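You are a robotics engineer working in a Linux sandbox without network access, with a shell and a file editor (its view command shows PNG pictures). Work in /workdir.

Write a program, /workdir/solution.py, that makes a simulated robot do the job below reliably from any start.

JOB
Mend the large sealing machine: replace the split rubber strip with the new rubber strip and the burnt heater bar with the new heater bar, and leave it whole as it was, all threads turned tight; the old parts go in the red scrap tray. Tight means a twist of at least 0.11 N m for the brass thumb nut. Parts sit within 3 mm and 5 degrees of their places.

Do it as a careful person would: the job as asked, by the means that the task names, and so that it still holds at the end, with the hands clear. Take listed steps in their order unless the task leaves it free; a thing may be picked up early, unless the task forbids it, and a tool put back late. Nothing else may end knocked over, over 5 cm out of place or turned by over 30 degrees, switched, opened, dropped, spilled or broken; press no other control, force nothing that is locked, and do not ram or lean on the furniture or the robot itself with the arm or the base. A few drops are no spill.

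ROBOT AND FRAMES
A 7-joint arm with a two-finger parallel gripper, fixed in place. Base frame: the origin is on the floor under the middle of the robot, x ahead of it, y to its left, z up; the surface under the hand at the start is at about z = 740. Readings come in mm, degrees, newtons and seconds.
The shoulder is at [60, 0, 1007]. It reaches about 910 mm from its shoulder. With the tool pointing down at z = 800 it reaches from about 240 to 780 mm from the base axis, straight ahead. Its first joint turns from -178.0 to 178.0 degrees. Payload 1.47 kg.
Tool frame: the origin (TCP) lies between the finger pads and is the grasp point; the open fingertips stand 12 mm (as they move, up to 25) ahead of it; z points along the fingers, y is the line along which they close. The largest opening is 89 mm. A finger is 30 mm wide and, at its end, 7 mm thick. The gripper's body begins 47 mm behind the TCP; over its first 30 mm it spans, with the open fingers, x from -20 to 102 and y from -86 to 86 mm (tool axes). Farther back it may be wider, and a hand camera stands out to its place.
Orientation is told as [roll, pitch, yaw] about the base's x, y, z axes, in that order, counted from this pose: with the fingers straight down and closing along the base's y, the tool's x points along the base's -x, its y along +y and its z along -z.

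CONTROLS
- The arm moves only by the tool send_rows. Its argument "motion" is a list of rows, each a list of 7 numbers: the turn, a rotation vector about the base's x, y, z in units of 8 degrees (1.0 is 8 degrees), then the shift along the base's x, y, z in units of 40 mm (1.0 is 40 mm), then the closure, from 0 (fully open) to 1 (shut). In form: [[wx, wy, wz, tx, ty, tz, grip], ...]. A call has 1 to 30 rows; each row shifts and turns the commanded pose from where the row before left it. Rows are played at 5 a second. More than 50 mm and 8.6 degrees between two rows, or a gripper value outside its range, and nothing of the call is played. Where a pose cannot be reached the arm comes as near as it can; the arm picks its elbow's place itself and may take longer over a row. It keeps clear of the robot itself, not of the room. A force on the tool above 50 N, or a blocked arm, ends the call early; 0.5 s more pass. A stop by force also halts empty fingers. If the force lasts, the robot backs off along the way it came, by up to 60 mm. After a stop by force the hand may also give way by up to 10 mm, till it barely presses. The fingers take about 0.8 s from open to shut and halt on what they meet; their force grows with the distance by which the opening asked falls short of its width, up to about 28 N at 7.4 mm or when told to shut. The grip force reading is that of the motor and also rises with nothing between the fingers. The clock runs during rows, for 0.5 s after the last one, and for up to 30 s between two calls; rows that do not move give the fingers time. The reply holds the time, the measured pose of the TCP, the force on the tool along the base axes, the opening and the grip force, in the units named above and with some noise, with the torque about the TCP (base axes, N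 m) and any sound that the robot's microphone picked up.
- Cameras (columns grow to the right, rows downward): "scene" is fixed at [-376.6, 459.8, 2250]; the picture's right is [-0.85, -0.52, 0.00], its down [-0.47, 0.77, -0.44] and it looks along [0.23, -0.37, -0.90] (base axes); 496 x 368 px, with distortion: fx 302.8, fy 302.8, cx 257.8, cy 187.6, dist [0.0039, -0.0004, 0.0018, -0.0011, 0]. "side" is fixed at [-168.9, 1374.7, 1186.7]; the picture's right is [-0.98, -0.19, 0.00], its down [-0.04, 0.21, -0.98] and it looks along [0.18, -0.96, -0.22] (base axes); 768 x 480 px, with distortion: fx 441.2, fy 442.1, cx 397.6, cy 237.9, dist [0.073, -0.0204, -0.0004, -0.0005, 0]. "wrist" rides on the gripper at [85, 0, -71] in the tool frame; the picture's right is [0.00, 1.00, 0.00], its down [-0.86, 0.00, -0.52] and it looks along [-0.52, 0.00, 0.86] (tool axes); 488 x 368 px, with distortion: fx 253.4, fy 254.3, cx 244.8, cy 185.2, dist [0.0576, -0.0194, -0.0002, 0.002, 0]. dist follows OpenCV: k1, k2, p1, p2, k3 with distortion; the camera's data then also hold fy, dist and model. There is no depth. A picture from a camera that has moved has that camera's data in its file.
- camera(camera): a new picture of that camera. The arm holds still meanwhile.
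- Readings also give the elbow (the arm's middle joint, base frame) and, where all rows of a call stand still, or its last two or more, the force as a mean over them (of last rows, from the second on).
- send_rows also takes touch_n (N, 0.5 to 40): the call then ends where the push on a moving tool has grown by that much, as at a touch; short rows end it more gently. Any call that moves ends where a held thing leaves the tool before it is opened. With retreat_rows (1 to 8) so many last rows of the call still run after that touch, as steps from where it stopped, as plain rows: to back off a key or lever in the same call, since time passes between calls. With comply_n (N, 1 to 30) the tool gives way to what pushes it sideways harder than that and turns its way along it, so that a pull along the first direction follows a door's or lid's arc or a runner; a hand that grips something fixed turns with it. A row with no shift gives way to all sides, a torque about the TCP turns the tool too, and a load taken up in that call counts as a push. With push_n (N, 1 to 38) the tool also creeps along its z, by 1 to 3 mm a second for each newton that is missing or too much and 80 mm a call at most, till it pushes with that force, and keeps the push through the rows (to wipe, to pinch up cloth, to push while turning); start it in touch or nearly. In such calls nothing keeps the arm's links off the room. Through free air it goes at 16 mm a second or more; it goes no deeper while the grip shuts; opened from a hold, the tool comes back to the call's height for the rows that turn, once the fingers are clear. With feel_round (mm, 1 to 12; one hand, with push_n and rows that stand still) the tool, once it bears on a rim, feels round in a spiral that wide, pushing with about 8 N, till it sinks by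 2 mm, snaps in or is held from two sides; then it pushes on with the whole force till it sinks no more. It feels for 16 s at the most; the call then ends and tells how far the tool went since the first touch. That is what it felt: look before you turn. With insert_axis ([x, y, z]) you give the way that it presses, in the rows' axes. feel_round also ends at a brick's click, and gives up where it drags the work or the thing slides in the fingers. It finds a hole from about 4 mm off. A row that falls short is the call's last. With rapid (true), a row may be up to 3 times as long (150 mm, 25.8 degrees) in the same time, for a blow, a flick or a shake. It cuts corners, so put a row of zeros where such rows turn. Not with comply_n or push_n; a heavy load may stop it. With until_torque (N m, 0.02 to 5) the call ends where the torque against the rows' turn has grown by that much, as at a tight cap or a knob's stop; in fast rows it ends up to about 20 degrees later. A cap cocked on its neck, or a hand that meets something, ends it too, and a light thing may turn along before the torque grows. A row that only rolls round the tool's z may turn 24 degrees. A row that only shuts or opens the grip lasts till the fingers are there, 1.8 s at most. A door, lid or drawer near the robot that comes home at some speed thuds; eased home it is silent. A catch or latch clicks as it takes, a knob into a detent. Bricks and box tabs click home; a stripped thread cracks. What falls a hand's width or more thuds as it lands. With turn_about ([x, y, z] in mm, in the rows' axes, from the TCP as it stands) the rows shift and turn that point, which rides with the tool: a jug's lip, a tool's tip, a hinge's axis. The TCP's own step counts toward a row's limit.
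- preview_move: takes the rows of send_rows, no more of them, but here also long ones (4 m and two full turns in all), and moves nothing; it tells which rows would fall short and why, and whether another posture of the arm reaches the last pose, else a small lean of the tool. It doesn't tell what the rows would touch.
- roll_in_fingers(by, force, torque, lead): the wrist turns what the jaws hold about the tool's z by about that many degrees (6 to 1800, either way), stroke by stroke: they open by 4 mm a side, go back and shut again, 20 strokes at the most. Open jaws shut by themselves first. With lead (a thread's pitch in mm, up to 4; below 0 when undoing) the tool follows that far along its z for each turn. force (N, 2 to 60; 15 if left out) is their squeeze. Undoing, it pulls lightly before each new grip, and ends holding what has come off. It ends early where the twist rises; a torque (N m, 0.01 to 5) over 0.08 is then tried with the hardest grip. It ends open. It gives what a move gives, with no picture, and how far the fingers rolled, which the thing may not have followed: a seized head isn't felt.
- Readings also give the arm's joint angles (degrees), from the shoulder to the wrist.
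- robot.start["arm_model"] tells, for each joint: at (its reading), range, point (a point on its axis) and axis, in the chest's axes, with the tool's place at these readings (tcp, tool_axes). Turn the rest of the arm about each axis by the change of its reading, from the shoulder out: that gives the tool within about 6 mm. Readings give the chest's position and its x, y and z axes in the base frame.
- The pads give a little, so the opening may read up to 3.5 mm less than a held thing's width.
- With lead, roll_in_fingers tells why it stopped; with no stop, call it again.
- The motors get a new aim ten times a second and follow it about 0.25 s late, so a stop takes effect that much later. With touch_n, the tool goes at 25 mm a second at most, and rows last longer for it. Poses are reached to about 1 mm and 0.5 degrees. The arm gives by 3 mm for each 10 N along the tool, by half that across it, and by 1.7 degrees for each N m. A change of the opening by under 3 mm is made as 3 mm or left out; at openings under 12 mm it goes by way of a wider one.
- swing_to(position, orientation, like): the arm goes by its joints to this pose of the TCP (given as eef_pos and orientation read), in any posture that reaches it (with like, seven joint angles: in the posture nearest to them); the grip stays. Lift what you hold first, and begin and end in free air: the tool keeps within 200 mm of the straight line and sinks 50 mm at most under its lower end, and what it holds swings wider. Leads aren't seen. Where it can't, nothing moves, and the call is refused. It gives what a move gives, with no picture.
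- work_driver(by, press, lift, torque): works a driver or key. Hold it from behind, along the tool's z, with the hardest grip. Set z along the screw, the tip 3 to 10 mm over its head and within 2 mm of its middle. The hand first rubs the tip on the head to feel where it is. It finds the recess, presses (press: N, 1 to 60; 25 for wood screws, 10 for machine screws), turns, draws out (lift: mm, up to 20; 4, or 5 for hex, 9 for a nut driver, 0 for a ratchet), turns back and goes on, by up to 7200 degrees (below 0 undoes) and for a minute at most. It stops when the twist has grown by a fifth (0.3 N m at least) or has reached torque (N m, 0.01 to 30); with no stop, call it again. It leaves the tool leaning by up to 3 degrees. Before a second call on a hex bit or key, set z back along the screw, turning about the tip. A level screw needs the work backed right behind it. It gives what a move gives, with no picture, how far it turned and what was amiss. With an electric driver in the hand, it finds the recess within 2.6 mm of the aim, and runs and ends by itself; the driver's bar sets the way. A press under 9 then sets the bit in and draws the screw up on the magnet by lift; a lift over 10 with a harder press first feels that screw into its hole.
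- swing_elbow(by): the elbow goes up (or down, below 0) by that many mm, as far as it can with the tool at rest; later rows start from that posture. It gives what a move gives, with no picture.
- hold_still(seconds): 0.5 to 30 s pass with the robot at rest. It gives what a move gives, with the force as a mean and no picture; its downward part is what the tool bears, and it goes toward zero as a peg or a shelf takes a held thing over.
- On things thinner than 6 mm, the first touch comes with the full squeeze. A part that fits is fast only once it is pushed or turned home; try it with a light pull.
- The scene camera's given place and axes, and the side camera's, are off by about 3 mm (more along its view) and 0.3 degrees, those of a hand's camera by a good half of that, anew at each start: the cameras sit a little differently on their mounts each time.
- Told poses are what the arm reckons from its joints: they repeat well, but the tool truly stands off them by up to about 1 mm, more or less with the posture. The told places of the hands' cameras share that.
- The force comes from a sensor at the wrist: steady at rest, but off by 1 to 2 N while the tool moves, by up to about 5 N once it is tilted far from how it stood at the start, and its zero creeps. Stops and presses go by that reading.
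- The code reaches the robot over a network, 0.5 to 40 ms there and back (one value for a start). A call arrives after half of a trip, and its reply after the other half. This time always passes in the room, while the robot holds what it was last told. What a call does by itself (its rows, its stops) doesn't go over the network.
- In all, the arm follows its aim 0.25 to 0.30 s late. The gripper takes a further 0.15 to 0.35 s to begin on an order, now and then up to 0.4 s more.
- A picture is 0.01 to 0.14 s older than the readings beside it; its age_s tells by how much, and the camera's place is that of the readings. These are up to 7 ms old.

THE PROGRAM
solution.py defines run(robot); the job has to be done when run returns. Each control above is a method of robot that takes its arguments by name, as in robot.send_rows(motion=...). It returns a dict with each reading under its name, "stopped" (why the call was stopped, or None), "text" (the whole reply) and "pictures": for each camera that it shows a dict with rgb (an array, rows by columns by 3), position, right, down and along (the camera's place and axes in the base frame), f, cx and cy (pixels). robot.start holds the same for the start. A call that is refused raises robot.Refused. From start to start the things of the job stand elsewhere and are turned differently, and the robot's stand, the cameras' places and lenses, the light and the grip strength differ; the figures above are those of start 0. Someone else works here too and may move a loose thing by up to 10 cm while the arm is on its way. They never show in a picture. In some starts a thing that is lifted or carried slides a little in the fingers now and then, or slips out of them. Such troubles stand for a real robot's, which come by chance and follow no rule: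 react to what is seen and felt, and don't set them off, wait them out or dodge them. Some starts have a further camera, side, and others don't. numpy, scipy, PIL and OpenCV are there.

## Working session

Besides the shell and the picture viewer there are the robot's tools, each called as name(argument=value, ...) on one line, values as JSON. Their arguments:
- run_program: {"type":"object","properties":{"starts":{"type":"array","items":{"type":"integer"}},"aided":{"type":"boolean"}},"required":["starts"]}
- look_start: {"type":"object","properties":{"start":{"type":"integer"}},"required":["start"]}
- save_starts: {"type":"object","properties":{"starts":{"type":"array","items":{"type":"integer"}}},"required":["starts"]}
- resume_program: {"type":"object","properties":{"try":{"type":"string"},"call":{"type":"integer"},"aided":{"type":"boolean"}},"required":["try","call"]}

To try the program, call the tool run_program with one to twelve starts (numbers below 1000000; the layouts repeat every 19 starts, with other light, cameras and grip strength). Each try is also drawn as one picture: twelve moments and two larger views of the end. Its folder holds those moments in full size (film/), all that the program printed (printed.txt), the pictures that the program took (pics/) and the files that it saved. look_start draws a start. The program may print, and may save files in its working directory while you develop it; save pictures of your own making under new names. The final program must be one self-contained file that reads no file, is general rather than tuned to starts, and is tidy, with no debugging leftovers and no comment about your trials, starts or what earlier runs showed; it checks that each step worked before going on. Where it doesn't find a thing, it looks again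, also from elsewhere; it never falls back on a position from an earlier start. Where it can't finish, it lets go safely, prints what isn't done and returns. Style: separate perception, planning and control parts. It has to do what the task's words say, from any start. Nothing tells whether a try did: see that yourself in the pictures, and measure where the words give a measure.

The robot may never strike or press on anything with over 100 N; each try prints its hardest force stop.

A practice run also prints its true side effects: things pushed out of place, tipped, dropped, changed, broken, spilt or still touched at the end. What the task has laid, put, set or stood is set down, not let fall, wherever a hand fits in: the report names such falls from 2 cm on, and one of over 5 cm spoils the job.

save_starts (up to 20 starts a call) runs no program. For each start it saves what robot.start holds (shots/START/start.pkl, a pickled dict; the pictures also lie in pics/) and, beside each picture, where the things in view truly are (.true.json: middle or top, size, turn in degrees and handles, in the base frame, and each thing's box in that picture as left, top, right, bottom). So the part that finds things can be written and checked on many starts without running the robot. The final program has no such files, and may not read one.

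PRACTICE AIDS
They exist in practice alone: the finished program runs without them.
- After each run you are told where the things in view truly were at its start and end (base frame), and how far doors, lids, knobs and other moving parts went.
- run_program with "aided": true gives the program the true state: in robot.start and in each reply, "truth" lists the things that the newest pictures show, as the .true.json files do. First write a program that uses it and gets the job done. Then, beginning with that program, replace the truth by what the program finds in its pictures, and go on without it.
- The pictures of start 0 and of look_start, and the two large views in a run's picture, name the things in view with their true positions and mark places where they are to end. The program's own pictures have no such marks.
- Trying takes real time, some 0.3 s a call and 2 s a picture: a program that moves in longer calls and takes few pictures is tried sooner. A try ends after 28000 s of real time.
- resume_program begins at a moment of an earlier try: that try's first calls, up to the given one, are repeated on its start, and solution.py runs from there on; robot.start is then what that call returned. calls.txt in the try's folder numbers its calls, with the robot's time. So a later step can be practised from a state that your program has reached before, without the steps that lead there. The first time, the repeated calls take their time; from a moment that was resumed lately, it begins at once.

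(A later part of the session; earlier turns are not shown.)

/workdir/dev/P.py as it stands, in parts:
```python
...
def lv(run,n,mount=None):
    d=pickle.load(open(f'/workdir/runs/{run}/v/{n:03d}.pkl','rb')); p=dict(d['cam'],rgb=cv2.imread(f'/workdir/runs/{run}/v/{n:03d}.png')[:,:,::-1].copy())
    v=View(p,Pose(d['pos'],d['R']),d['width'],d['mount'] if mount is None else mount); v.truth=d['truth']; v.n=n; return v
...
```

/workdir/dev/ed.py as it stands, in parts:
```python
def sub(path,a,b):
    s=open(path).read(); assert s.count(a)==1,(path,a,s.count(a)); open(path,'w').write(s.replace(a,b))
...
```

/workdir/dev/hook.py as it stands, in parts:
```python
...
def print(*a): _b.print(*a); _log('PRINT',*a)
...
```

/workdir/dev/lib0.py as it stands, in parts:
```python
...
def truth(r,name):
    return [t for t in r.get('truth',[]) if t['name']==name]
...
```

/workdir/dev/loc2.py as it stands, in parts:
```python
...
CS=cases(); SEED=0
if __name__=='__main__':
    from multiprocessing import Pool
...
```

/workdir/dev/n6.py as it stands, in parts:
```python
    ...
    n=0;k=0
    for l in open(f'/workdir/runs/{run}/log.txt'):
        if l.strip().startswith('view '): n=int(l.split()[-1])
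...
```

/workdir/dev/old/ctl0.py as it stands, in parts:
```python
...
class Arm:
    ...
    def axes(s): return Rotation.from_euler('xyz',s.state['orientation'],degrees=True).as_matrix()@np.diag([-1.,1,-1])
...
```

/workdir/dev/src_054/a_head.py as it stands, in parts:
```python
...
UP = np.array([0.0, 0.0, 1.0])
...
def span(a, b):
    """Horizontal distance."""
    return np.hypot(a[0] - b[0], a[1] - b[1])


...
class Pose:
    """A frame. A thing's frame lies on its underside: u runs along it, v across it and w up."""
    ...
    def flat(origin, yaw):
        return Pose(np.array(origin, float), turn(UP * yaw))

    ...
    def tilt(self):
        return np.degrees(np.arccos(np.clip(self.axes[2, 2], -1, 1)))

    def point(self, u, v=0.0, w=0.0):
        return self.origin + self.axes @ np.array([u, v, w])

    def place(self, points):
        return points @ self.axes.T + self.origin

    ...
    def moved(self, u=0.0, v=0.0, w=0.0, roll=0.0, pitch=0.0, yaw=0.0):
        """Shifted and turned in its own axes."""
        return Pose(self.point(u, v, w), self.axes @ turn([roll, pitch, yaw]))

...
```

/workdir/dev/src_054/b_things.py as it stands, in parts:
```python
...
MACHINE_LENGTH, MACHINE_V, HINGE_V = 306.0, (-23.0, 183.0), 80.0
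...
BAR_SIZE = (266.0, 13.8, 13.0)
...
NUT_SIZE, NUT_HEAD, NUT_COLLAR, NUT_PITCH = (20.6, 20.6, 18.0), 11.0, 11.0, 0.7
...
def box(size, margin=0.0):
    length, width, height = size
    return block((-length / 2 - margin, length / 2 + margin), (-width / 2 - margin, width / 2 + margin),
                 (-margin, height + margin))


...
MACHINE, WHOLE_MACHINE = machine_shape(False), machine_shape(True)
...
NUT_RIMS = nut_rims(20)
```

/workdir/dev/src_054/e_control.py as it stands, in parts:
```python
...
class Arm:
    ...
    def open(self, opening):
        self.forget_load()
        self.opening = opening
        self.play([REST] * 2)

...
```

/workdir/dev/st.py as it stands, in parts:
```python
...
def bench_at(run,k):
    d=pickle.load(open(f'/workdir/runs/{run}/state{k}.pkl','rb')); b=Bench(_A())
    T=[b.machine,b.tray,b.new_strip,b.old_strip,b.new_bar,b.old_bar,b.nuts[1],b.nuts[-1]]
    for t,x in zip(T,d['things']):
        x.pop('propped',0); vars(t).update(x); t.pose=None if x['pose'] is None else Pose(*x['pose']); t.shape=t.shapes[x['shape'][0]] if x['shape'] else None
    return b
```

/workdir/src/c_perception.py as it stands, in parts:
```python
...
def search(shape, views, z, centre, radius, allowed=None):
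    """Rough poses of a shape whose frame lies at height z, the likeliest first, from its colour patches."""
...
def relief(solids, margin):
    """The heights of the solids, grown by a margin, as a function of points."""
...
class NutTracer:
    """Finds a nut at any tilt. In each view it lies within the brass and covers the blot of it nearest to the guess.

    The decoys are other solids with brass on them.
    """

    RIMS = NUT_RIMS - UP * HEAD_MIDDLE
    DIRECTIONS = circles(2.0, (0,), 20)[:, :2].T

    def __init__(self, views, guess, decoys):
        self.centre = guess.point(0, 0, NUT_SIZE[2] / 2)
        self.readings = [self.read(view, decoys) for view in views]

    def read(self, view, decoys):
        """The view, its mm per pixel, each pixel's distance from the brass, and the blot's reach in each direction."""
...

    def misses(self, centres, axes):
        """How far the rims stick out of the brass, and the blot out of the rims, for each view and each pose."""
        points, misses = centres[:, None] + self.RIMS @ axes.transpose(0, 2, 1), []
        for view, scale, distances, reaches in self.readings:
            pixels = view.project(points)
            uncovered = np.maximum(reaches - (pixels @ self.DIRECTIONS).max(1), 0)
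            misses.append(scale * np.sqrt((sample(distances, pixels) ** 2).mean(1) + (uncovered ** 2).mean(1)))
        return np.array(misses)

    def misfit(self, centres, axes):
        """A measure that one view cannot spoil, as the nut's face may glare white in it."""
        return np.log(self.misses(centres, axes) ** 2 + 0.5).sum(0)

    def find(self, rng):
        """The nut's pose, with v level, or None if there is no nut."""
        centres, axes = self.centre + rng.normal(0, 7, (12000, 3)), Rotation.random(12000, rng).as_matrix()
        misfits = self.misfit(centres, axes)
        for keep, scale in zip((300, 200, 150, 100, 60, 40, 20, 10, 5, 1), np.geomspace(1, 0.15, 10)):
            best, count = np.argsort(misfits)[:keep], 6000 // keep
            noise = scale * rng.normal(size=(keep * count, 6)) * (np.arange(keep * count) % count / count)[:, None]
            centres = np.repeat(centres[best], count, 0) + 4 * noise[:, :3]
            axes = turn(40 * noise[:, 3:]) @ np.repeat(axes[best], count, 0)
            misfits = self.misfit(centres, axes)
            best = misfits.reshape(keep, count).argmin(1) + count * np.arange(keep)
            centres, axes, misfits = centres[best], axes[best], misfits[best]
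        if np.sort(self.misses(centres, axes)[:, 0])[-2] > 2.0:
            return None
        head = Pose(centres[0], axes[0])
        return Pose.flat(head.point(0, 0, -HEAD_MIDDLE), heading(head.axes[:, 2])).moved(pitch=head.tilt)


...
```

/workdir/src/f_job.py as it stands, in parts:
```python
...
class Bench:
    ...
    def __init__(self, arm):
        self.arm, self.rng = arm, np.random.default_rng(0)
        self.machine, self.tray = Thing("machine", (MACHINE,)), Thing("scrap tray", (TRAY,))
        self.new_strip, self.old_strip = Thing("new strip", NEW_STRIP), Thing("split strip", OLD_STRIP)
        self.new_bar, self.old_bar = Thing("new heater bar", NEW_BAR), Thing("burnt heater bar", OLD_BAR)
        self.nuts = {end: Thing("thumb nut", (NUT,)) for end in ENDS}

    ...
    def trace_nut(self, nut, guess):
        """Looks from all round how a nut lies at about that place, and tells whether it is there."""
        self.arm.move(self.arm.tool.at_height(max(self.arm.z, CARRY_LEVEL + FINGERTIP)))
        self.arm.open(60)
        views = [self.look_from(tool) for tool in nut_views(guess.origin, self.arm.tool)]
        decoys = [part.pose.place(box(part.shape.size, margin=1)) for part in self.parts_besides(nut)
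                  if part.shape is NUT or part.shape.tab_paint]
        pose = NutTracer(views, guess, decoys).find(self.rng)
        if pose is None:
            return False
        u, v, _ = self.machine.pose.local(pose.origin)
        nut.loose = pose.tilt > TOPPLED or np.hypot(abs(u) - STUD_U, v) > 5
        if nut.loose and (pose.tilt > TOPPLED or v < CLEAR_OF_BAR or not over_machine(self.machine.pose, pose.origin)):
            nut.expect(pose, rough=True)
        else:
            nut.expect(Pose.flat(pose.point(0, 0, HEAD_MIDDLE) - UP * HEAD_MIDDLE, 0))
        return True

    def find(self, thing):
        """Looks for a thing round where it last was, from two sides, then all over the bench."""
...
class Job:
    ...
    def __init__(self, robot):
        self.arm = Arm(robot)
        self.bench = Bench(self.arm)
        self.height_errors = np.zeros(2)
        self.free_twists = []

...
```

```bash
cd /workdir; cat dev/n9.py; echo ------; cat dev/st.py; echo ------; cat dev/hook.py; echo -----; cat dev/slipexp.py; echo ----; cat dev/nutexp.py; cat dev/nl.sh; ls runs | tail -50
```

```text
exec(open('/workdir/dev/st.py').read())
b=bench_at('036_start118',9)
V=[lv('058_start118',n) for n in range(61,65)]
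guess=Pose.flat((436.5,161.5,764),0)
T=NutTracer(V,guess,[b.new_bar.pose.place(box(BAR_SIZE,1))])
rng=np.random.default_rng(0)
p=T.find(rng); print(p.point(0,0,9),p.tilt)
ims=[]
c=np.array([[436.5+x,161.5+y,z] for x in np.arange(-2,2.1,.25) for y in np.arange(-2,2.1,.25) for z in np.arange(767,775,.5)])
for nm,ax in (('down',turn([180,0,0])),('up',np.eye(3))):
    m=T.misfit(c,np.repeat(ax[None],len(c),0)); i=m.argmin(); print(nm,c[i],m[i],T.misses(c[i:i+1],ax[None])[:,0])
    if nm=='down': best=Pose(c[i],ax).moved(w=-HEAD_MIDDLE)
h=p.point(0,0,HEAD_MIDDLE); print('found',T.misfit(h[None],p.axes[None]),T.misses(h[None],p.axes[None])[:,0])
for v in V:
    x,y=v.project(T.centre).round().astype(int); S=5
    im=cv2.resize(v.picture['rgb'][y-30:y+30,x-30:x+30,::-1],None,fx=S,fy=S,interpolation=cv2.INTER_CUBIC).copy()
    m=cv2.resize(np.uint8(v.tones['yellow']>0.27)[y-30:y+30,x-30:x+30]*120,None,fx=S,fy=S,interpolation=0); m=np.dstack([m]*3)
    for q,col in ((p,(0,0,255)),(best,(0,255,0))):
        for a in (v.project(q.place(NUT_RIMS))-(x-30,y-30)+.5)*S: cv2.circle(m,tuple(a.round().astype(int)),2,col,-1)
    ims.append(np.vstack([im,m]))
cv2.imwrite('dev/a.png',np.hstack(ims))
------
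exec(open('/workdir/dev/P.py').read())
class _A: load=None
def bench_at(run,k):
    d=pickle.load(open(f'/workdir/runs/{run}/state{k}.pkl','rb')); b=Bench(_A())
    T=[b.machine,b.tray,b.new_strip,b.old_strip,b.new_bar,b.old_bar,b.nuts[1],b.nuts[-1]]
    for t,x in zip(T,d['things']):
        x.pop('propped',0); vars(t).update(x); t.pose=None if x['pose'] is None else Pose(*x['pose']); t.shape=t.shapes[x['shape'][0]] if x['shape'] else None
    return b
------


# ================= DEV HOOK (not part of the final program)
import pickle as _pk, os as _os, traceback as _tb, builtins as _b
_L=open('log.txt','w'); _T={}; _cnt=[0]; _nv=[0]; _dep=[0]
def _log(*a): _b.print(*a,file=_L); _L.flush()
def print(*a): _b.print(*a); _log('PRINT',*a)
def _f(v,n=1): return ' '.join(f'{x:.{n}f}' for x in np.ravel(v))
def _upd(r):
    n={}
    for t in r.get('truth',[]):
        if 'yaw' in t: n.setdefault(t['name'],[]).append(t)
    _T.update(n)
_NAMES={'new strip':'new rubber strip','split strip':'split rubber strip','new heater bar':'new heater bar','burnt heater bar':'burnt heater bar','thumb nut':'brass thumb nut','scrap tray':'red scrap tray','machine':'large vacuum sealer'}
def _true(thing,p):
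    ts=_T.get(_NAMES[thing.name],[])
    if not ts: return ''
    t=min(ts,key=lambda t:span(t['centre'],p)); return f"TRUE {_f(t['centre'],0)} y{t['yaw']:g} t{t['tilt']} {_f(t['foot_top_z'],0)}"
class _R:
    def __init__(s,r): s.r=r; s.start=r.start; s.Refused=r.Refused; _upd(r.start); s.arm=None
    def _show(s,l,tag):
        _cnt[0]+=1; _upd(l)
        ex={k:v for k,v in l.items() if k not in('clock','eef_pos','orientation','wrist_force','ft_torque','width','grip_force','joint angles','stopped','text','pictures','elbow','chest position','chest axes','truth','arm_model',"joints allow a turn about the tool's z of",'mean force') and not k.startswith('stopped')}
        a=s.arm; tr=_true(a.load,l['eef_pos']) if a and a.load else ''
        _log(' '*_dep[0]+f". #{_cnt[0]} {tag} t{l['clock']:.0f} p {_f(l['eef_pos'])} o {_f(l['orientation'])} F {_f(l['wrist_force'])} T {_f(l['ft_torque'],2)} w {l['width']} q3 {l['joint angles'][2]:.0f} q7 {l['joint angles'][6]:.0f}",(l['stopped'] or '')[:45],ex or '',tr)
        return l
    def send_rows(s,motion,**k):
        m=np.array(motion); return s._show(s.r.send_rows(motion=motion,**k),f"{len(m)}r d[{_f(m[:,3:6].sum(0)*40)}]"+''.join(f' {a[:5]}' for a in k))
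    def swing_to(s,**k): return s._show(s.r.swing_to(**k),'swing')
    def camera(s,**k):
        r=s.r.camera(**k); _cnt[0]+=1; _upd(r); return r
def _wrap(cls,name,post=None):
    f=getattr(cls,name)
    def g(self,*a,**k):
        _log(' '*_dep[0]+'>',name,*[x.name if isinstance(x,Thing) else x for x in a if isinstance(x,(Thing,int,float))]); _dep[0]+=1
        try: r=f(self,*a,**k)
        finally: _dep[0]-=1
        if post: _log(' '*_dep[0]+'<',name,post(self,r,*a))
        return r
    setattr(cls,name,g)
for _n in [n for n in vars(Job) if not n.startswith('_') and n not in('steps','persist','grip_nut','reach_down','touch_deck','touch_top','touch_nut')]: _wrap(Job,_n)
_wrap(Job,'touch_top',lambda s,r,*a:f'{r:.2f}')
for _n in('discover','find','refind_machine'): _wrap(Bench,_n)
_wrap(Tracer,'find',lambda s,r,*a:f'{r[0]:.2f} {_f(r[1].point(0,0,6.5))} y{r[1].yaw:.1f} p{np.degrees(r[1].axes[2,0]):.1f}'); _wrap(Bench,'trace',lambda s,r,*a:_ps(a[0]))
_wrap(Bench,'find_machine',lambda s,r,*a:f"mount {_f(s.arm.mount,2)} {_f(s.machine.pose.origin) if s.machine.pose else None}")
_wrap(Bench,'machine_here',lambda s,r,*a:f"local {_f(r.within(s.machine.pose).origin,2)} {r.within(s.machine.pose).yaw:.2f}")
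_ps=lambda s:f"{s.name} {_f(s.pose.origin)} y{s.pose.yaw:.1f} p{-np.degrees(s.pose.axes[2,0]):.1f} foot {s.shape.foot} {_true(s,s.pose.origin)}" if s.pose else 'none'
_wrap(Thing,'spot',lambda s,r,*a:f"{r} "+_ps(s)); _wrap(Thing,'follow',lambda s,r,*a:f"{r:.1f} "+_ps(s))
_wrap(NutTracer,'find',lambda s,r,*a:f"{_f(getattr(s,'report',0),2)} "+(f"mid {_f(r.point(0,0,9))} tilt {r.tilt:.0f} head {heading(r.axes[:,1])-90:.0f}" if r else 'none')+' '+_true(Thing('thumb nut',(NUT,)),s.centre))
_fit=fit
def fit(shape,views,guess,doubt,*a,**k):
    r=_fit(shape,views,guess,doubt,*a,**k); x=''
    _log(' '*_dep[0]+f"  fit v{views[-1].n} n{len(views)} foot{shape.foot} {r.along:.2f} {r.across:.2f} m{r.misfit:.2f} z{r.pose.origin[2]:.1f}",x); return r
_look=Arm.look
def _lk(self):
    v=_look(self); _nv[0]+=1; v.n=_nv[0]; _os.makedirs('v',exist_ok=True)
    cv2.imwrite(f'v/{v.n:03d}.png',v.picture['rgb'][:,:,::-1])
    _pk.dump(dict(cam={k:x for k,x in v.picture.items() if k!='rgb'},pos=v.tool.origin,R=v.tool.axes,width=self.state['width'],mount=self.mount.copy(),truth=dict(_T),call=_cnt[0]),open(f'v/{v.n:03d}.pkl','wb')); _log(' '*_dep[0]+f'  view {v.n}'); return v
Arm.look=_lk
_ai=Arm.__init__
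def _init(self,robot): _ai(self,robot); robot.arm=self
Arm.__init__=_init
_run=run
def run(robot):
    try: _run(_R(robot))
    except Exception: _log(_tb.format_exc()); raise
# snapshots and resuming
import json as _js
def _things(b): return [b.machine,b.tray,b.new_strip,b.old_strip,b.new_bar,b.old_bar,b.nuts[1],b.nuts[-1]]
def _pp(p): return None if p is None else (p.origin,p.axes)
def _up(p): return None if p is None else Pose(*p)
def _snap(job,k):
    a,b=job.arm,job.bench; T=_things(b)
    d=dict(job={n:x for n,x in vars(job).items() if n not in('arm','bench')},call=_cnt[0],opening=a.opening,mount=a.mount.copy(),load=T.index(a.load) if a.load else None,held=_pp(a.held),truth=dict(_T),
      things=[{**{n:x for n,x in vars(t).items() if n not in("shapes","shape","pose","views","snags")},'pose':_pp(t.pose),'shape':[i for i,s in enumerate(t.shapes) if s is t.shape]} for t in T])
    _pk.dump(d,open(f'state{k}.pkl','wb')); _log(f'STEP {k} at call {_cnt[0]}')
def _restore(job,run,k):
    d=_pk.load(open(f'/workdir/runs/{run}/state{k}.pkl','rb')); a,b=job.arm,job.bench; T=_things(b)
    vars(job).update(d['job']); _cnt[0]=d['call']; a.opening=d['opening']; a.mount[:]=d['mount']; a.load=None if d['load'] is None else T[d['load']]; a.held=_up(d['held']); _T.update(d['truth'])
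    for t,x in zip(T,d['things']):
        x.pop('propped',0); vars(t).update(x); t.pose=_up(x['pose']); t.shape=t.shapes[x['shape'][0]] if x['shape'] else None
_CFG=dict(resume=None,stop=99,exp=None)
_steps=Job.steps
def _st(self):
    S=_steps(self); k0=0
    if _CFG['resume']: _restore(self,*_CFG['resume']); k0=_CFG['resume'][1]
    if _CFG['exp']: return [('experiment',lambda:_CFG['exp'](self))]
    seen=set()
    def mk(k,f):
        def g():
            if k not in seen: seen.add(k); _snap(self,k)
            return f()
        return g
    return [(n,mk(k,f)) for k,(n,f) in enumerate(S) if k0<=k<_CFG['stop']]
Job.steps=_st
-----
# lets nuts go at chance moments of their carry (development only)
import random as _rd
_slip=[None]
_pl=Arm.play
def _play(self,steps,**k):
    if _cnt[0]>_CFG.get('cap',1500): raise RuntimeError('cap')
    if self.load and self.load.shape is NUT and _slip[0] is not None:
        moving=[i for i,(a,b) in enumerate(steps) if np.linalg.norm(b)>0]
        if _slip[0]<len(moving):
            n=moving[_slip[0]]+1; _slip[0]=None
            if _pl(self,steps[:n],**k): return True
            self.opening=30; _pl(self,[REST]*2); self.opening=0.0
            _log('DROP at',_f(self.tool.origin),_true(self.load,self.tool.origin))
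            if _CFG.get('regrip',0): _pl(self,[REST]*2)
            else:
                self.opening=30; _pl(self,[(STILL,UP*8),(STILL,UP*8)]); self.opening=0.0; _pl(self,[REST]*2)
            return _pl(self,steps[n:]+[REST],**k)
        _slip[0]-=len(moving)
    return _pl(self,steps,**k)
Arm.play=_play
def _slipexp(job):
    R=_rd.Random(_CFG.get('seed',1)); b=job.bench
    try:
        for i,(s1,s2) in enumerate(_CFG['rows']):
            end=R.choice(ENDS); nut=b.nuts[end]
            _slip[0]=s1; job.persist(lambda:job.start_nut(end),tries=4); _log('DONE start',i,end,s1,_slip[0],_true(nut,nut.pose.origin))
            nut.loose=False
            _slip[0]=s2; job.persist(lambda:job.undo_nut(end),tries=4); _log('DONE undo',i,end,s2,_slip[0],_true(nut,nut.pose.origin))
        _slip[0]=None
        for n,f in _steps(job)[10:]: job.persist(f,tries=4)
    except Trouble as t: _log('PRINT FAILED',t)
_CFG['exp']=_slipexp
----
# drops nuts on purpose (development only)
import random as _rd
def _nutexp(job):
    arm,b=job.arm,job.bench; R=_rd.Random(_CFG.get('seed',1)); m=b.machine.pose
    try:
      for i in range(_CFG.get('n',4)):
        end=R.choice(ENDS); nut=b.nuts[end]
        job.look_at_stud(end)
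        job.pick_nut(nut,mid_yaw(nut.pose.origin)+R.uniform(-90,90))
        u,v=R.uniform(118,132),R.uniform(8,50); pitch=R.choice(_CFG.get('pitches',(35,45,60))); yaw=mid_yaw(nut.pose.origin)+R.uniform(-100,100)
        if R.random()<_CFG.get('table',0): u,v=R.uniform(175,190),R.uniform(30,100)
        p=m.point(end*u,v,DECK+20+9); arm.move(arm.tool.raised(30))
        up=hand(p+UP*40,yaw); b.travel(up); g=up.moved(pitch=pitch); g=g.shifted(p-arm.held.carried(g).point(0,0,9))
        arm.move(g,step=15); arm.open(30); nut.lost=True; arm.move(arm.tool.raised(30)); arm.move(up)
        _log('DROP',i,end,f'{u:.0f} {v:.0f} pitch {pitch} yaw {yaw:.0f}',_true(nut,p))
        job.persist(lambda:job.undo_nut(end),tries=_CFG.get('tries',2))
        b.look_from(hand(nut.pose.point(0,0,80),yaw_of(arm.tool)))
        _log('DONE',i,_f(nut.pose.origin),_true(nut,nut.pose.origin))
      if _CFG.get('finish'):
        for n,f in _steps(job)[9:]: job.persist(f,tries=4)
      if _CFG.get('survey'):
        for views in b.surveys(arm.look): pass
        for end in ENDS:
            V=[b.look_from(t) for t in nut_views(m.point(end*STUD_U),arm.tool)]
            _log('PRINT after survey',_f(fit(MACHINE,V,m,(3,3,3,0,0,.5),reach=6.).pose.within(m).origin))
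    except Trouble as t: _log('PRINT FAILED',t)
_CFG['exp']=_nutexp
_pl=Arm.play
def _capped(self,*a,**k):
    if _cnt[0]>_CFG.get('cap',1500): raise RuntimeError('cap')
    return _pl(self,*a,**k)
Arm.play=_capped
#!/bin/bash
r=${1:-$(ls /workdir/runs | tail -1)}; echo $r
grep -n "DROP\|DONE\|PRINT\|< find \|> right_nut\|> pick_stray\|Error\|Traceback" /workdir/runs/$r/log.txt | sed 's/  */ /g' | cut -c1-170
045_start152
045_start153
045_start154
045_start155
045_start156
045_start157
045_start158
046_start159
046_start160
046_start161
046_start162
046_start163
046_start164
046_start165
046_start166
046_start167
046_start168
046_start169
046_start170
047_start118
048_start118
049_start118
050_start118
051_start118
052_start118
053_start118
054_start118
055_start171
055_start172
055_start173
055_start174
055_start175
055_start176
055_start177
055_start178
055_start179
055_start180
056_start181
056_start182
056_start183
056_start184
056_start185
056_start186
056_start187
056_start188
056_start189
057_start179
057_start182
057_start187
058_start118
```

```bash
cd /workdir; cat src/d_planning.py
```

```text
# ---------------------------------------------------------------- planning

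WRIST_BACK, WRIST_ASIDE, LONGEST_STRETCH = 247.0, 76.0, 641.0
WRIST_RANGE = 160.0
CAMERA_AHEAD, CAMERA_BACK = 85.0, 71.0
CARRY_LEVEL, HOVER = TABLE + 52.0, 44.0
TIP_ROLL, MOST_PITCH = 61.5, 65.0
RIGHTING_U, NUT_PLAY, NUT_BITE, ON_RIMS = 123.0, 5.0, 4.5, 61.5
STROKE = 280.0
FINGER_PROFILE = ((0, 0), (3.5, 0), (7, 0), (10, 7.5), (12.5, 7.5))
ANY_OFFSET, GRIP_DEPTH = (0, 25, 50, 70, 88), 7.5


def hand(position, yaw, lean=STILL):
    return Pose(np.array(position, float), turn(lean) @ turn(UP * yaw) @ DOWNWARD)


def lean_of(tool):
    axis = np.cross(-UP, tool.axes[:, 2])
    sine = np.linalg.norm(axis)
    return axis * np.degrees(np.arctan2(sine, -tool.axes[2, 2])) / max(sine, 1e-9)


def yaw_of(tool):
    """The tool's yaw, counted so that the wrist never passes its stop between two such values."""
    facing = azimuth(tool.origin)
    return facing - (facing - heading(-turn(-lean_of(tool)) @ tool.axes[:, 0])) % 360


def mid_yaw(point):
    """The yaw at which the wrist is in the middle of its range."""
    return azimuth(point) - 180


def wrist_turn(tool):
    return abs(yaw_of(tool) - mid_yaw(tool.origin))


def stretch(tool):
    """The distance from the shoulder to the wrist."""
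    flange = tool.point(0, 0, -WRIST_BACK) - SHOULDER
    aside = flange - tool.axes[:, 2] * (flange @ tool.axes[:, 2])
    return np.linalg.norm(flange - WRIST_ASIDE * aside / np.linalg.norm(aside))


def feasible(tool):
    return stretch(tool) <= LONGEST_STRETCH and wrist_turn(tool) <= WRIST_RANGE


def viewpoint(position, yaw):
    """An upright hand as near to that position and yaw as the arm allows."""
    middle = mid_yaw(position)
    tool = hand(position, middle + np.clip(wrap(yaw - middle), -WRIST_RANGE, WRIST_RANGE))
    while stretch(tool) > LONGEST_STRETCH:
        tool = tool.shifted(2 * unit(middle))
    return tool


def square_yaws(pose, point):
    """The four yaws square to a thing, the easiest for the wrist first."""
    middle = mid_yaw(point)
    return sorted((middle + wrap(pose.yaw + k - middle) for k in range(0, 360, 90)), key=lambda yaw: abs(yaw - middle))


def screwing_yaws(machine, point, way):
    """The wrist's first and last yaw for turning a nut, anticlockwise for way 1; the one at which the nut is
    free of its thread is square to the machine."""
    middle = mid_yaw(point)
    square = max(yaw for yaw in square_yaws(machine, point) if yaw < middle + WRIST_RANGE - 8)
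    return (middle - STROKE / 2, square)[::way]


def survey_poses(radius, azimuths):
    return [hand(at(SHOULDER + radius * unit(a), TABLE + 340), a - 90) for a in azimuths]


def overview(centre, height, side=1):
    """A hand that shows the surroundings of a point, looking across the way from the robot to it."""
    yaw = azimuth(centre) - 90 * side
    return viewpoint(centre - 40 * unit(azimuth(centre)) + 50 * unit(yaw) + UP * height, yaw)


def end_views(thing, tool):
    """Hands that show the profile of a long thing's ends, the nearer turn first."""
    reach = thing.shape.size[0] / 2 - 15
    hands = [viewpoint(thing.pose.point(end * reach, 0, 66), thing.pose.yaw + 90 - 90 * end) for end in (1, -1)]
    return sorted(hands, key=lambda other: abs(yaw_of(other) - yaw_of(tool)))


def side_views(pose, height, tool):
    """Hands that show a whole long thing from either side, with the camera that high; the nearer turn first."""
    centre = at(pose.origin, TABLE + DECK + height - CAMERA_BACK)
    hands = [viewpoint(centre + (CAMERA_AHEAD - 0.3 * height) * unit(yaw), yaw)
             for yaw in (pose.yaw + 90, pose.yaw - 90)]
    return sorted(hands, key=lambda other: abs(yaw_of(other) - yaw_of(tool)))


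def grip_views(thing, grip):
    """Hands turned as for a grip: with the camera straight over the thing's end, and over the grip itself."""
    side = np.sign(grip.axes[:, 0] @ thing.pose.axes[:, 0])
    over_end = thing.pose.point(side * (thing.shape.size[0] / 2 - CAMERA_AHEAD + 8))
    return [viewpoint(at(over_end, max(over_end[2], thing.pose.origin[2]) + 75), yaw_of(grip)), grip.raised(HOVER)]


def hand_on(pose, side, offset, rise):
    """The hand across a long thing, its camera towards the given end and its TCP that far over the underside."""
    return Pose(pose.point(side * offset, 0, rise), pose.axes @ np.diag([side, -side, -1.0]))


def grip_on(thing, side, offset, depth):
    """A grip with the fingertips that far below the thing's top, leaning only as far as reach demands."""
    middle = thing.pose.moved(w=thing.shape.size[2] - depth)
    for lean in sorted(range(-20, 21), key=abs):
        grip = hand_on(middle.moved(roll=lean), side, offset, FINGERTIP)
        if feasible(grip) and feasible(grip.raised(55)):
            return grip
    return None


def clearance(points, solids):
    """How near the points come to the nearest of the solids, each a box with a pose and a size."""
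    def gap(pose, size):
        u, v, w = pose.local(points).T
        return np.max([abs(u) - size[0] / 2, abs(v) - size[1] / 2, w - size[2]], 0).min()
    return min(gap(*solid) for solid in solids)


def room(tool, opening, solids):
    """The clearance of the fingers at that opening."""
    points = [[x, side * (opening / 2 + y), FINGERTIP - z]
              for x in range(-15, 16, 3) for side in (1, -1) for y, z in FINGER_PROFILE]
    return clearance(tool.place(np.array(points)), solids)


def snags_beside(grip, opening):
    """Solids that stand for whatever the fingers have met on their way to a grip."""
    return [(Pose.flat(grip.point(0, side * (opening / 2 + 8), FINGERTIP), grip.yaw), (20, 3, 9)) for side in ENDS]


def best_grip(thing, solids, offsets=ANY_OFFSET, depth=GRIP_DEPTH, sides=ENDS):
    """The hand and its opening: roomy above all, then upright, at an early offset and easy on the wrist."""
    options = []
    for rank, offset in enumerate(offsets):
        for grip in filter(None, (grip_on(thing, side, offset, depth) for side in sides)):
            for play in (14, 9, 5) if thing.rough else (8, 4):
                opening = thing.shape.size[1] + play
                crowding = np.clip(2 - room(grip, opening, solids), 0, 4)
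                cost = 20 * crowding + 30 * abs(grip.axes[2, 1]) + 12 * rank - play + wrist_turn(grip) / 200
                options.append((cost, grip, opening))
    return min(options, key=lambda option: option[0])[1:] if options else None


def best_push(thing, solids):
    """The hand low behind a thing's end, where it ends the shortest push that leaves room for a grip, and its
    opening: shut, or open so that one finger alone goes into a narrow gap."""
    length, width, _ = thing.shape.size
    body = thing.pose.place(block(np.linspace(-length / 2, length / 2, 50), (-width / 4, width / 4), (2,)))
    fingers = [(0, aside) for aside in sorted(range(-9, 10), key=abs)]
    fingers += [(30, side * (18.5 + aside)) for aside in sorted(range(-5, 6), key=abs) for side in ENDS]

    def lane_room(option):
        opening, lane = option
        return min(1.5, *(room(tool, opening, solids) if feasible(tool) else 0 for tool in lane))

    for depth, distance, way, side in product((11.5, 8.0, 4.5), range(20, 161, 20), ENDS, ENDS):
        ahead = way * thing.pose.axes[:, 0]
        start = grip_on(thing, side, -way * side * (length / 2 + 22), depth)
        choice = best_grip(replace(thing, pose=thing.pose.moved(way * distance)), solids)
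        if start and choice and room(*choice, solids) > 1.9 and clearance(body + ahead * distance, solids) > -1:
            opening, lane = max(((gap, [start.moved(v=aside).shifted(ahead * u) for u in range(0, distance + 21, 20)])
                                 for gap, aside in fingers), key=lane_room)
            if lane_room((opening, lane)) > 0.4:
                return lane[0], lane[-1], opening
    return None


def squared(thing, tool):
    """A thing's pose in the tool frame once the pads have closed on it."""
    half = thing.shape.size[2] / 2
    middle = thing.pose.moved(w=half).within(tool)
    side = np.sign(middle.axes[0, 0])
    return Pose(middle.origin * (1, 0, 1) + UP * half, np.diag([side, -side, -1.0]))


def hand_for(target, held):
    """The hand that brings a thing, held in that pose, to its target."""
    return ORIGIN.within(held).carried(target)


def easier_way(target, held, tool):
    """The target or its half turn, whichever the wrist reaches with less turning."""
    def effort(way):
        goal = hand_for(way, held)
        return not feasible(goal), abs(yaw_of(goal) - yaw_of(tool))
    return min((target, target.moved(yaw=180)), key=effort)


def route(start, goal, height, turning_spot):
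    """Waypoints up to a safe height, across and down; a large turn is made over the given spot."""
    if span(start.origin, goal.origin) < 6 and abs(yaw_of(goal) - yaw_of(start)) < 4:
        return [goal]
    up, over = (pose.at_height(max(pose.origin[2], height)) for pose in (start, goal))
    if abs(yaw_of(goal) - yaw_of(start)) < 30:
        return [up, over, goal]
    spot, middle = at(turning_spot, max(height, min(up.origin[2], over.origin[2]))), mid_yaw(turning_spot)
    turns = [hand(spot, np.clip(yaw_of(pose), middle - WRIST_RANGE, middle + WRIST_RANGE)) for pose in (start, goal)]
    return [up, *turns, over, goal]


def over_tray(tray, point, margin=0.0):
    u, v, _ = tray.local(point)
    return abs(u) < TRAY_SIZE[0] / 2 + margin and abs(v) < TRAY_SIZE[1] / 2 + margin


def ends_of(thing):
    return thing.pose.place(np.outer((0.5, -0.5), (thing.shape.size[0], 0, 0)))


def lies_in(tray, thing):
    return all(over_tray(tray, end, -2) and end[2] < tray.origin[2] + TRAY_SIZE[2] - 8 for end in ends_of(thing))


def over_machine(machine, point, margin=0.0, far_edge=MACHINE_V[1]):
    u, v, _ = machine.local(point)
    return abs(u) < MACHINE_LENGTH / 2 + margin and MACHINE_V[0] - margin < v < far_edge + margin


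def tray_frame(tray, machine):
    """The tray's frame with u away from the robot, and the sign of v on the side away from the machine."""
    frame = tray if tray.axes[:, 0] @ (tray.origin - SHOULDER) > 0 else tray.moved(yaw=180)
    return frame, -np.sign(frame.local(machine.point(0, HINGE_V))[1])


def scrap_place(tray, machine, aside):
    frame, away = tray_frame(tray, machine)
    return frame.moved(v=away * aside, w=TRAY_FLOOR)


def staging_place(tray, machine):
    """A place across the tray's rims and beside the scrap in it, with u away from the machine."""
    frame, away = tray_frame(tray, machine)
    return frame.moved(70, 26 * away, TRAY_SIZE[2], yaw=90 * away)


def tipping_hand(place, back, held, height):
    """The hand rolled down towards the robot, with the middle of the held thing just over the place."""
    upright = hand_on(place, 1, 0, 0)
    axes = turn(np.cross(UP, back) * TIP_ROLL) @ upright.axes
    return Pose(place.point(0, 0, 20) - axes @ (held.origin - UP * height / 2), axes)


def nut_views(point, tool):
    """Hands that show a point at a slant from four sides, the nearer turn first."""
    yaws = [mid_yaw(point) + angle for angle in (-135, -45, 45, 135)]
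    hands = [viewpoint(at(point, CARRY_LEVEL + FINGERTIP) - 25 * unit(yaw), yaw) for yaw in yaws]
    return hands if yaw_of(tool) < mid_yaw(point) else hands[::-1]


def best_nut_grip(pose, machine, solids):
    """The hand, its opening and the held pose for a stray nut: roomy and secure above all, then fit to right it.

    The pads ride up where the nut tapers. To be righted it must face the camera, at the pads' other corner.
    """
    head, options = pose.point(0, 0, HEAD_MIDDLE), []
    rims, on_end = pose.place(nut_rims(4)) - head, abs(wrap(pose.tilt, 180)) < 20
    for angle, offset, rise in product(range(0, 360, 30), (-9, 0, 9), (-2.5, -1, 0.5, 2, 7.5)):
        if rise > rims[:, 2].max() - NUT_BITE:
            continue
        yaw = angle + (machine.yaw if on_end else heading(pose.axes[:, 1]) + 90)
        across, higher = (rims[rims[:, 2] > level] @ unit(yaw + 90) for level in (rise, rise + 2.5))
        middle = head + offset * unit(yaw) + (across.max() + across.min()) / 2 * unit(yaw + 90)
        grip, opening = hand(middle + UP * (rise + FINGERTIP), yaw), np.ptp(across) + NUT_PLAY
        if feasible(grip):
            lying = Pose.flat(head, yaw + 180).moved(pitch=pose.tilt).moved(w=-HEAD_MIDDLE) if on_end else pose
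            unfit = 0 if (on_end or angle == 0) and offset < 0 else 12 + abs(offset) / 9
            askew = 0 if on_end or angle % 180 == 0 else 8 if angle % 90 == 0 else 25
            crowding, taper = np.clip(1.5 - room(grip, opening, solids), 0, 4), np.ptp(across) - np.ptp(higher)
            options.append((20 * (crowding + taper) + unfit + askew + rise, grip, opening, lying.within(grip)))
    return min(options, key=lambda option: option[0])[1:] if options else None


def righting_hands(machine, held):
    """The upright hand and the pitched one that lay a held nut down nearer to upright, beyond the strip's end.

    A nut rests on its face, on its side, on both its rims or on its collar, and goes from each to the next. One
    that is not held so that it can be pitched is only laid down, with its face to the strip.
    """
    end = max(ENDS, key=lambda end: -end * machine.axes[:, 0] @ (machine.origin - SHOULDER))
    spot = machine.point(end * RIGHTING_U, GROOVE_V, DECK)
    lying = held.carried(hand(STILL, 180))
    turned = heading(lying.axes[:, 1]) - 90
    upright = viewpoint(spot + UP * 70, heading(end * machine.axes[:, 0]) - turned)
    tilt = 90 if abs(lying.tilt - 90) < 9 else lying.tilt
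    pitch = min(tilt if tilt < 72 else tilt - ON_RIMS, MOST_PITCH)
    tool = upright.moved(pitch=pitch if abs(wrap(turned)) < 1 and held.point(0, 0, HEAD_MIDDLE)[0] < -5 else 0)
    nut = held.carried(tool)
    return upright, tool.shifted(spot - at(nut.point(0, 0, NUT_SIZE[2] / 2), nut.place(NUT_RIMS)[:, 2].min()))


def dither(step, count):
    """Offsets to try in turn: none, then round a widening spiral."""
    return [step * np.sqrt(max(k - 1, 0) / 1.5) * unit(137.5 * k) for k in range(count)]
```

```bash
cd /workdir; cat dev/P.py; cat dev/ed.py; grep -c "mid .* tilt" runs/0[45]*/log.txt | grep -v ":0"; grep -n -B8 "mid .* tilt" runs/058_start118/log.txt | sed 's/  */ /g' | cut -c1-140 | head -40
```

```text
import sys,glob,pickle; sys.path.insert(0,'/workdir/dev')
exec(''.join(open(f).read() for f in sorted(glob.glob('/workdir/src/[a-f]_*.py'))))
from ds import load,runs
def mk(e,mount): return View(e['pic'],Pose(e['pos'],e['R']),e['width'],mount)
def lv(run,n,mount=None):
    d=pickle.load(open(f'/workdir/runs/{run}/v/{n:03d}.pkl','rb')); p=dict(d['cam'],rgb=cv2.imread(f'/workdir/runs/{run}/v/{n:03d}.png')[:,:,::-1].copy())
    v=View(p,Pose(d['pos'],d['R']),d['width'],d['mount'] if mount is None else mount); v.truth=d['truth']; v.n=n; return v
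def draw(v,F=(),sc=2):
    im=(255*(v.rgb[:,:,::-1]/255)**.7).astype(np.uint8).copy(); im[v.clear==0]=im[v.clear==0]//2+np.uint8([60,0,0])
    im=cv2.resize(im,None,fx=sc,fy=sc,interpolation=cv2.INTER_CUBIC)
    for f in (F if isinstance(F,(list,tuple)) else [F]):
        for o in f.shape.outlines:
            e=find_edges(v,o,f.pose,2.0)
            if not e: continue
            q=v.project(f.pose.place(e.points)); m=e.misses(f.pose)
            for p,ok,d in zip(q,e.found,m): cv2.circle(im,tuple(int(x) for x in((p+.5)*sc-.5).round()),1 if sc>2 else 0,(0,255,0) if ok and abs(d)<.5 else (0,255,255) if ok and abs(d)<1 else (0,0,255),-1)
    return im
def sheet(ims,cols,out='/workdir/dev/a.png'):
    ims=list(ims)
    while len(ims)%cols: ims.append(np.zeros_like(ims[0]))
    cv2.imwrite(out,np.vstack([np.hstack(ims[i:i+cols]) for i in range(0,len(ims),cols)]))
np.set_printoptions(precision=2,suppress=True,linewidth=200)
def sub(path,a,b):
    s=open(path).read(); assert s.count(a)==1,(path,a,s.count(a)); open(path,'w').write(s.replace(a,b))
def cut(path,a,b,new):
    s=open(path).read(); i=s.index(a); j=s.index(b,i); open(path,'w').write(s[:i]+new+s[j:])
A,D,F,C,B,P,H='src/a_head.py','src/d_planning.py','src/f_job.py','src/e_control.py','src/b_things.py','src/c_perception.py','dev/hook.py'
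runs/048_start118/log.txt:2
runs/050_start118/log.txt:2
runs/051_start118/log.txt:23
runs/052_start118/log.txt:18
runs/053_start118/log.txt:20
runs/054_start118/log.txt:16
runs/058_start118/log.txt:19
55- view 6
56- . #348 21r d[15.9 -31.1 -0.2] t633 p 420.3 168.9 817.3 o -0.2 -0.2 162.7 F 0.2 -0.2 0.1 T 0.03 0.03 0.00 w 59.9 q3 27 q7 43 
57- . #349 2r d[0.0 0.0 0.0] t634 p 420.3 168.9 817.3 o -0.2 -0.2 162.7 F 0.2 -0.2 0.1 T 0.04 0.03 0.00 w 59.9 q3 27 q7 43 
58- view 7
59- . #351 21r d[-30.9 -17.1 -0.3] t639 p 389.6 151.6 816.5 o -0.1 -0.1 72.5 F 0.1 0.0 0.2 T 0.01 0.01 0.01 w 59.9 q3 32 q7 129 
60- . #352 2r d[0.0 0.0 0.0] t640 p 389.6 151.6 816.5 o -0.1 -0.1 72.5 F 0.2 0.0 0.2 T 0.00 0.02 0.02 w 59.9 q3 32 q7 129 
61- view 8
62- > find
63: < find 0.00 mid 396.9 174.6 778.9 tilt 56 head -255 TRUE 396 174 779 y54 t54 762 797
--
94- view 11
95- . #382 29r d[9.4 -34.1 0.3] t703 p 580.3 146.9 817.3 o 0.0 0.0 152.6 F 0.2 0.0 -0.1 T 0.01 0.04 0.01 w 59.9 q3 -10 q7 39 
96- . #383 2r d[0.0 0.0 0.0] t704 p 580.2 147.0 817.3 o 0.0 0.0 152.6 F 0.3 -0.1 0.0 T 0.03 0.05 0.01 w 59.9 q3 -10 q7 39 
97- view 12
98- . #385 29r d[-33.3 -11.1 -0.3] t710 p 546.9 135.7 817.1 o -0.1 0.0 62.6 F 0.3 0.0 0.0 T 0.02 0.06 0.00 w 59.9 q3 -24 q7 125 
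99- . #386 2r d[0.0 0.0 0.0] t712 p 547.0 135.8 817.2 o -0.1 0.0 62.6 F 0.1 0.0 -0.1 T 0.01 0.02 0.01 w 59.9 q3 -24 q7 125 
100- view 13
101- > find
102: < find 0.00 mid 558.5 157.7 773.9 tilt 4 head -191 TRUE 558 157 773 y51 t0 764 783
--
236- view 19
237- . #492 21r d[14.0 -32.1 0.1] t873 p 460.4 153.4 816.8 o 0.1 -0.1 158.5 F 0.0 0.5 0.1 T -0.08 0.00 0.01 w 59.9 q3 -22 q7 39 
238- . #493 2r d[0.0 0.0 0.0] t874 p 460.4 153.4 816.8 o 0.1 -0.1 158.5 F 0.0 0.5 0.2 T -0.08 0.00 0.00 w 59.9 q3 -22 q7 39 
239- view 20
240- . #495 21r d[-32.6 -14.3 0.2] t878 p 427.9 139.2 817.2 o -0.2 -0.1 68.4 F 0.2 0.3 0.0 T -0.03 0.03 0.00 w 59.9 q3 -22 q7 132 
241- . #496 2r d[0.0 0.0 0.0] t880 p 427.9 139.2 817.2 o -0.2 -0.1 68.4 F 0.1 0.3 0.2 T -0.03 0.02 -0.01 w 59.9 q3 -22 q7 132 
242- view 21
243- > find
244: < find 0.00 mid 437.9 162.4 773.6 tilt 3 head -208 TRUE 437 162 773 y58 t0 764 783
--
343- view 28
344- . #567 21r d[15.4 -32.0 0.0] t1002 p 421.7 159.2 817.1 o -0.1 -0.1 161.0 F 0.5 0.4 0.2 T -0.05 0.08 0.00 w 59.9 q3 9 q7 43 
345- . #568 2r d[0.0 0.0 0.0] t1003 p 421.7 159.2 817.1 o -0.1 0.0 161.0 F 0.6 0.4 0.2 T -0.06 0.09 0.00 w 59.9 q3 9 q7 43 
346- view 29
347- . #570 21r d[-31.2 -15.7 -0.1] t1008 p 391.0 143.6 817.0 o 0.3 -0.1 71.3 F 0.5 0.2 0.3 T -0.03 0.09 0.01 w 59.9 q3 14 q7 130 
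348- . #571 2r d[0.0 0.0 0.0] t1008 p 391.0 143.6 817.0 o 0.3 -0.1 71.3 F 0.6 0.3 0.3 T -0.04 0.10 0.01 w 59.9 q3 14 q7 130 
349- view 30
350- > find
351: < find 0.00 mid 398.0 167.1 777.1 tilt 4 head -23 TRUE 398 166 778 y58 t0 768 787
--
```

```bash
cd /workdir; cat > dev/n10.py <<'EOF'
exec(open('/workdir/dev/st.py').read())
import re,sys
from multiprocessing import Pool
b=bench_at('036_start118',9)
cases=[]
for run in ('051','052','053','054','058'):
    run+='_start118'; last=0
    for l in open(f'/workdir/runs/{run}/log.txt'):
        m=re.match(r'\s*view (\d+)',l)
        if m: last=int(m[1])
        m=re.search(r'< find \S+ mid (\S+) (\S+) (\S+) tilt (\d+) head \S+ TRUE (\d+) (\d+) (\d+) y\S+ t(\d+)',l)
        if m: cases.append((run,last,np.array(m.groups(),float)))
def one(c):
    run,last,x=c
    V=[lv(run,n) for n in range(last-3,last+1)]
    guess=Pose.flat((x[0]+1,x[1]-1,764 if x[6]>760 else 740),0)
    others=[t for t in V[-1].truth.get('brass thumb nut',[]) if span(t['centre'],x[4:7])>15]
    dec=[b.new_bar.pose.place(box(BAR_SIZE,1))]+[Pose.flat(np.array(t['centre'])-UP*9,0).place(box(NUT_SIZE,1)) for t in others]
    T=NutTracer(V,guess,dec,b.machine.pose) if 'machine' in NutTracer.__init__.__code__.co_varnames else NutTracer(V,guess,dec)
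    p=T.find(np.random.default_rng(0))
    if p is None: return run,last,x[7],None,0,0
    return run,last,x[7],p.tilt,np.linalg.norm(p.point(0,0,9)-x[4:7]),p.place(NUT_RIMS)[:,2].min()
if __name__=='__main__':
    with Pool(6) as P_: R=P_.map(one,cases)
    e=np.array([abs(r[2]-r[3]) if r[3] is not None else 999 for r in R])
    print(len(R),'median',np.median(e),'p90',np.percentile(e,90),'pos',np.percentile([r[4] for r in R],[50,90,100]))
    for r,d in zip(R,e):
        if d>10: print(r)
    print(np.sort([r[5] for r in R]).round(1))
EOF
nproc; time OMP_NUM_THREADS=1 python3 dev/n10.py
```

```text
2
35 median 3.889996129197975 p90 165.2303721109979 pos [1.45 4.42 5.42]
('058_start118', 64, np.float64(180.0), np.float64(18.544510258393583), np.float64(3.866103968213044), np.float64(759.1123593445249))
('058_start118', 71, np.float64(180.0), np.float64(15.160145233564007), np.float64(3.8826950822229356), np.float64(759.2989778859518))
('058_start118', 77, np.float64(180.0), np.float64(122.0641400884855), np.float64(2.128438553429115), np.float64(758.5233492662019))
('058_start118', 82, np.float64(180.0), np.float64(19.39395095405097), np.float64(3.8097140063039125), np.float64(759.1828456476172))
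('058_start118', 89, np.float64(180.0), np.float64(14.150649973232444), np.float64(4.033453246065129), np.float64(759.1310221676708))
('058_start118', 96, np.float64(180.0), np.float64(14.51102337245483), np.float64(3.966816284293208), np.float64(759.2709974042017))
('058_start118', 102, np.float64(180.0), np.float64(14.067573737654813), np.float64(4.17754889683312), np.float64(759.0233668024431))
('058_start118', 113, np.float64(180.0), np.float64(15.100531258724624), np.float64(4.167446474834107), np.float64(758.940572561135))
('058_start118', 124, np.float64(180.0), np.float64(14.549025642520391), np.float64(4.792651441620757), np.float64(758.1956192048222))
('058_start118', 130, np.float64(180.0), np.float64(15.461977859270078), np.float64(4.581915435428075), np.float64(758.3331542618557))
('058_start118', 136, np.float64(180.0), np.float64(16.437324577465542), np.float64(5.076268027899502), np.float64(757.7703293092566))
('058_start118', 142, np.float64(180.0), np.float64(15.865516164013531), np.float64(5.42119395595424), np.float64(757.4745905315842))
[743.6 757.5 757.8 758.2 758.3 758.5 758.9 759.  759.1 759.1 759.2 759.3 759.3 762.4 763.  763.5 764.  764.2 764.2 764.3 764.4 764.4 764.5 764.5 764.7 764.7 764.7 764.8 764.8 764.9 767.  767.2 767.6
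 767.8 769.3]
real	0m59.877s
user	1m31.543s
sys	0m21.675s
```

```bash
cd /workdir; rm -rf dev/src_058; cp -r src dev/src_058; python3 - <<'EOF'
exec(open('dev/ed.py').read())
sub(P,'''    """Finds a nut at any tilt. In each view it lies within the brass and covers the blot of it nearest to the guess.

    The decoys are other solids with brass on them.
    """''','''    """Finds a nut at any tilt. In each view it lies within the brass and covers the blot of it nearest to the guess.

    It does not sink into the table or the machine. The decoys are other solids with brass on them.
    """''')
sub(P,'''    def __init__(self, views, guess, decoys):
        self.centre = guess.point(0, 0, NUT_SIZE[2] / 2)
''','''    def __init__(self, views, guess, machine, decoys):
        self.centre = guess.point(0, 0, NUT_SIZE[2] / 2)
        self.floor = relief([(machine.moved(v=HINGE_V), MACHINE.size)], -3)
''')
sub(P,'''    def misses(self, centres, axes):
        """How far the rims stick out of the brass, and the blot out of the rims, for each view and each pose."""
        points, misses = centres[:, None] + self.RIMS @ axes.transpose(0, 2, 1), []
''','''    def rims(self, centres, axes):
        return centres[:, None] + self.RIMS @ axes.transpose(0, 2, 1)

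    def misses(self, points):
        """How far the rims stick out of the brass, and the blot out of the rims, for each view and each pose."""
        misses = []
''')
sub(P,'''        return np.log(self.misses(centres, axes) ** 2 + 0.5).sum(0)
''','''        points = self.rims(centres, axes)
        sink = (self.floor(points) - points[..., 2]).max(1)
        return np.log(self.misses(points) ** 2 + 0.5).sum(0) + np.clip(sink - 1, 0, 4)
''')
sub(P,"np.sort(self.misses(centres, axes)[:, 0])[-2]","np.sort(self.misses(self.rims(centres, axes))[:, 0])[-2]")
sub(F,"NutTracer(views, guess, decoys)","NutTracer(views, guess, self.machine.pose, decoys)")
s=open('dev/n10.py').read()
s=s.replace("r'< find \\S+ mid","r'< find .*mid").replace("NutTracer(V,guess,dec,b.machine.pose) if 'machine' in NutTracer.__init__.__code__.co_varnames else NutTracer(V,guess,dec)","NutTracer(V,guess,b.machine.pose,dec)").replace("Pool(6)","Pool(2)")
s=s.replace("if d>10: print(r)","if d>10: print(r[0],r[1],np.array(r[2:],float))")
open('dev/n10.py','w').write(s)
EOF
time OMP_NUM_THREADS=1 python3 dev/n10.py
```

```text
96 median 2.013581273914248 p90 6.40822031082719 pos [1.28 1.87 3.7 ]
053_start118 112 [  0.   154.11   3.33 763.2 ]
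053_start118 128 [142.   155.73   1.86 763.11]
053_start118 143 [  0.   155.99   3.7  763.35]
058_start118 64 [180.   168.27   1.82 763.16]
058_start118 71 [180.   169.2    1.88 763.31]
058_start118 82 [180.   169.72   1.78 763.25]
[743.5 743.6 744.  762.  762.2 762.9 762.9 763.  763.  763.1 763.1 763.1 763.1 763.2 763.2 763.2 763.2 763.2 763.2 763.2 763.2 763.3 763.3 763.3 763.5 763.5 763.6 763.6 763.7 763.7 763.9 763.9 763.9
 763.9 764.  764.  764.  764.  764.1 764.1 764.2 764.3 764.3 764.3 764.3 764.3 764.4 764.4 764.4 764.4 764.4 764.4 764.4 764.4 764.4 764.4 764.5 764.5 764.5 764.5 764.5 764.5 764.6 764.6 764.6 764.7
 764.7 764.7 764.7 764.7 764.7 764.7 764.7 764.8 764.8 764.8 764.8 764.8 764.8 764.8 764.8 764.8 764.8 764.8 764.8 764.9 764.9 764.9 764.9 764.9 765.1 767.1 767.2 767.6 767.7 769.3]
real	2m29.775s
user	3m58.100s
sys	0m47.208s
```

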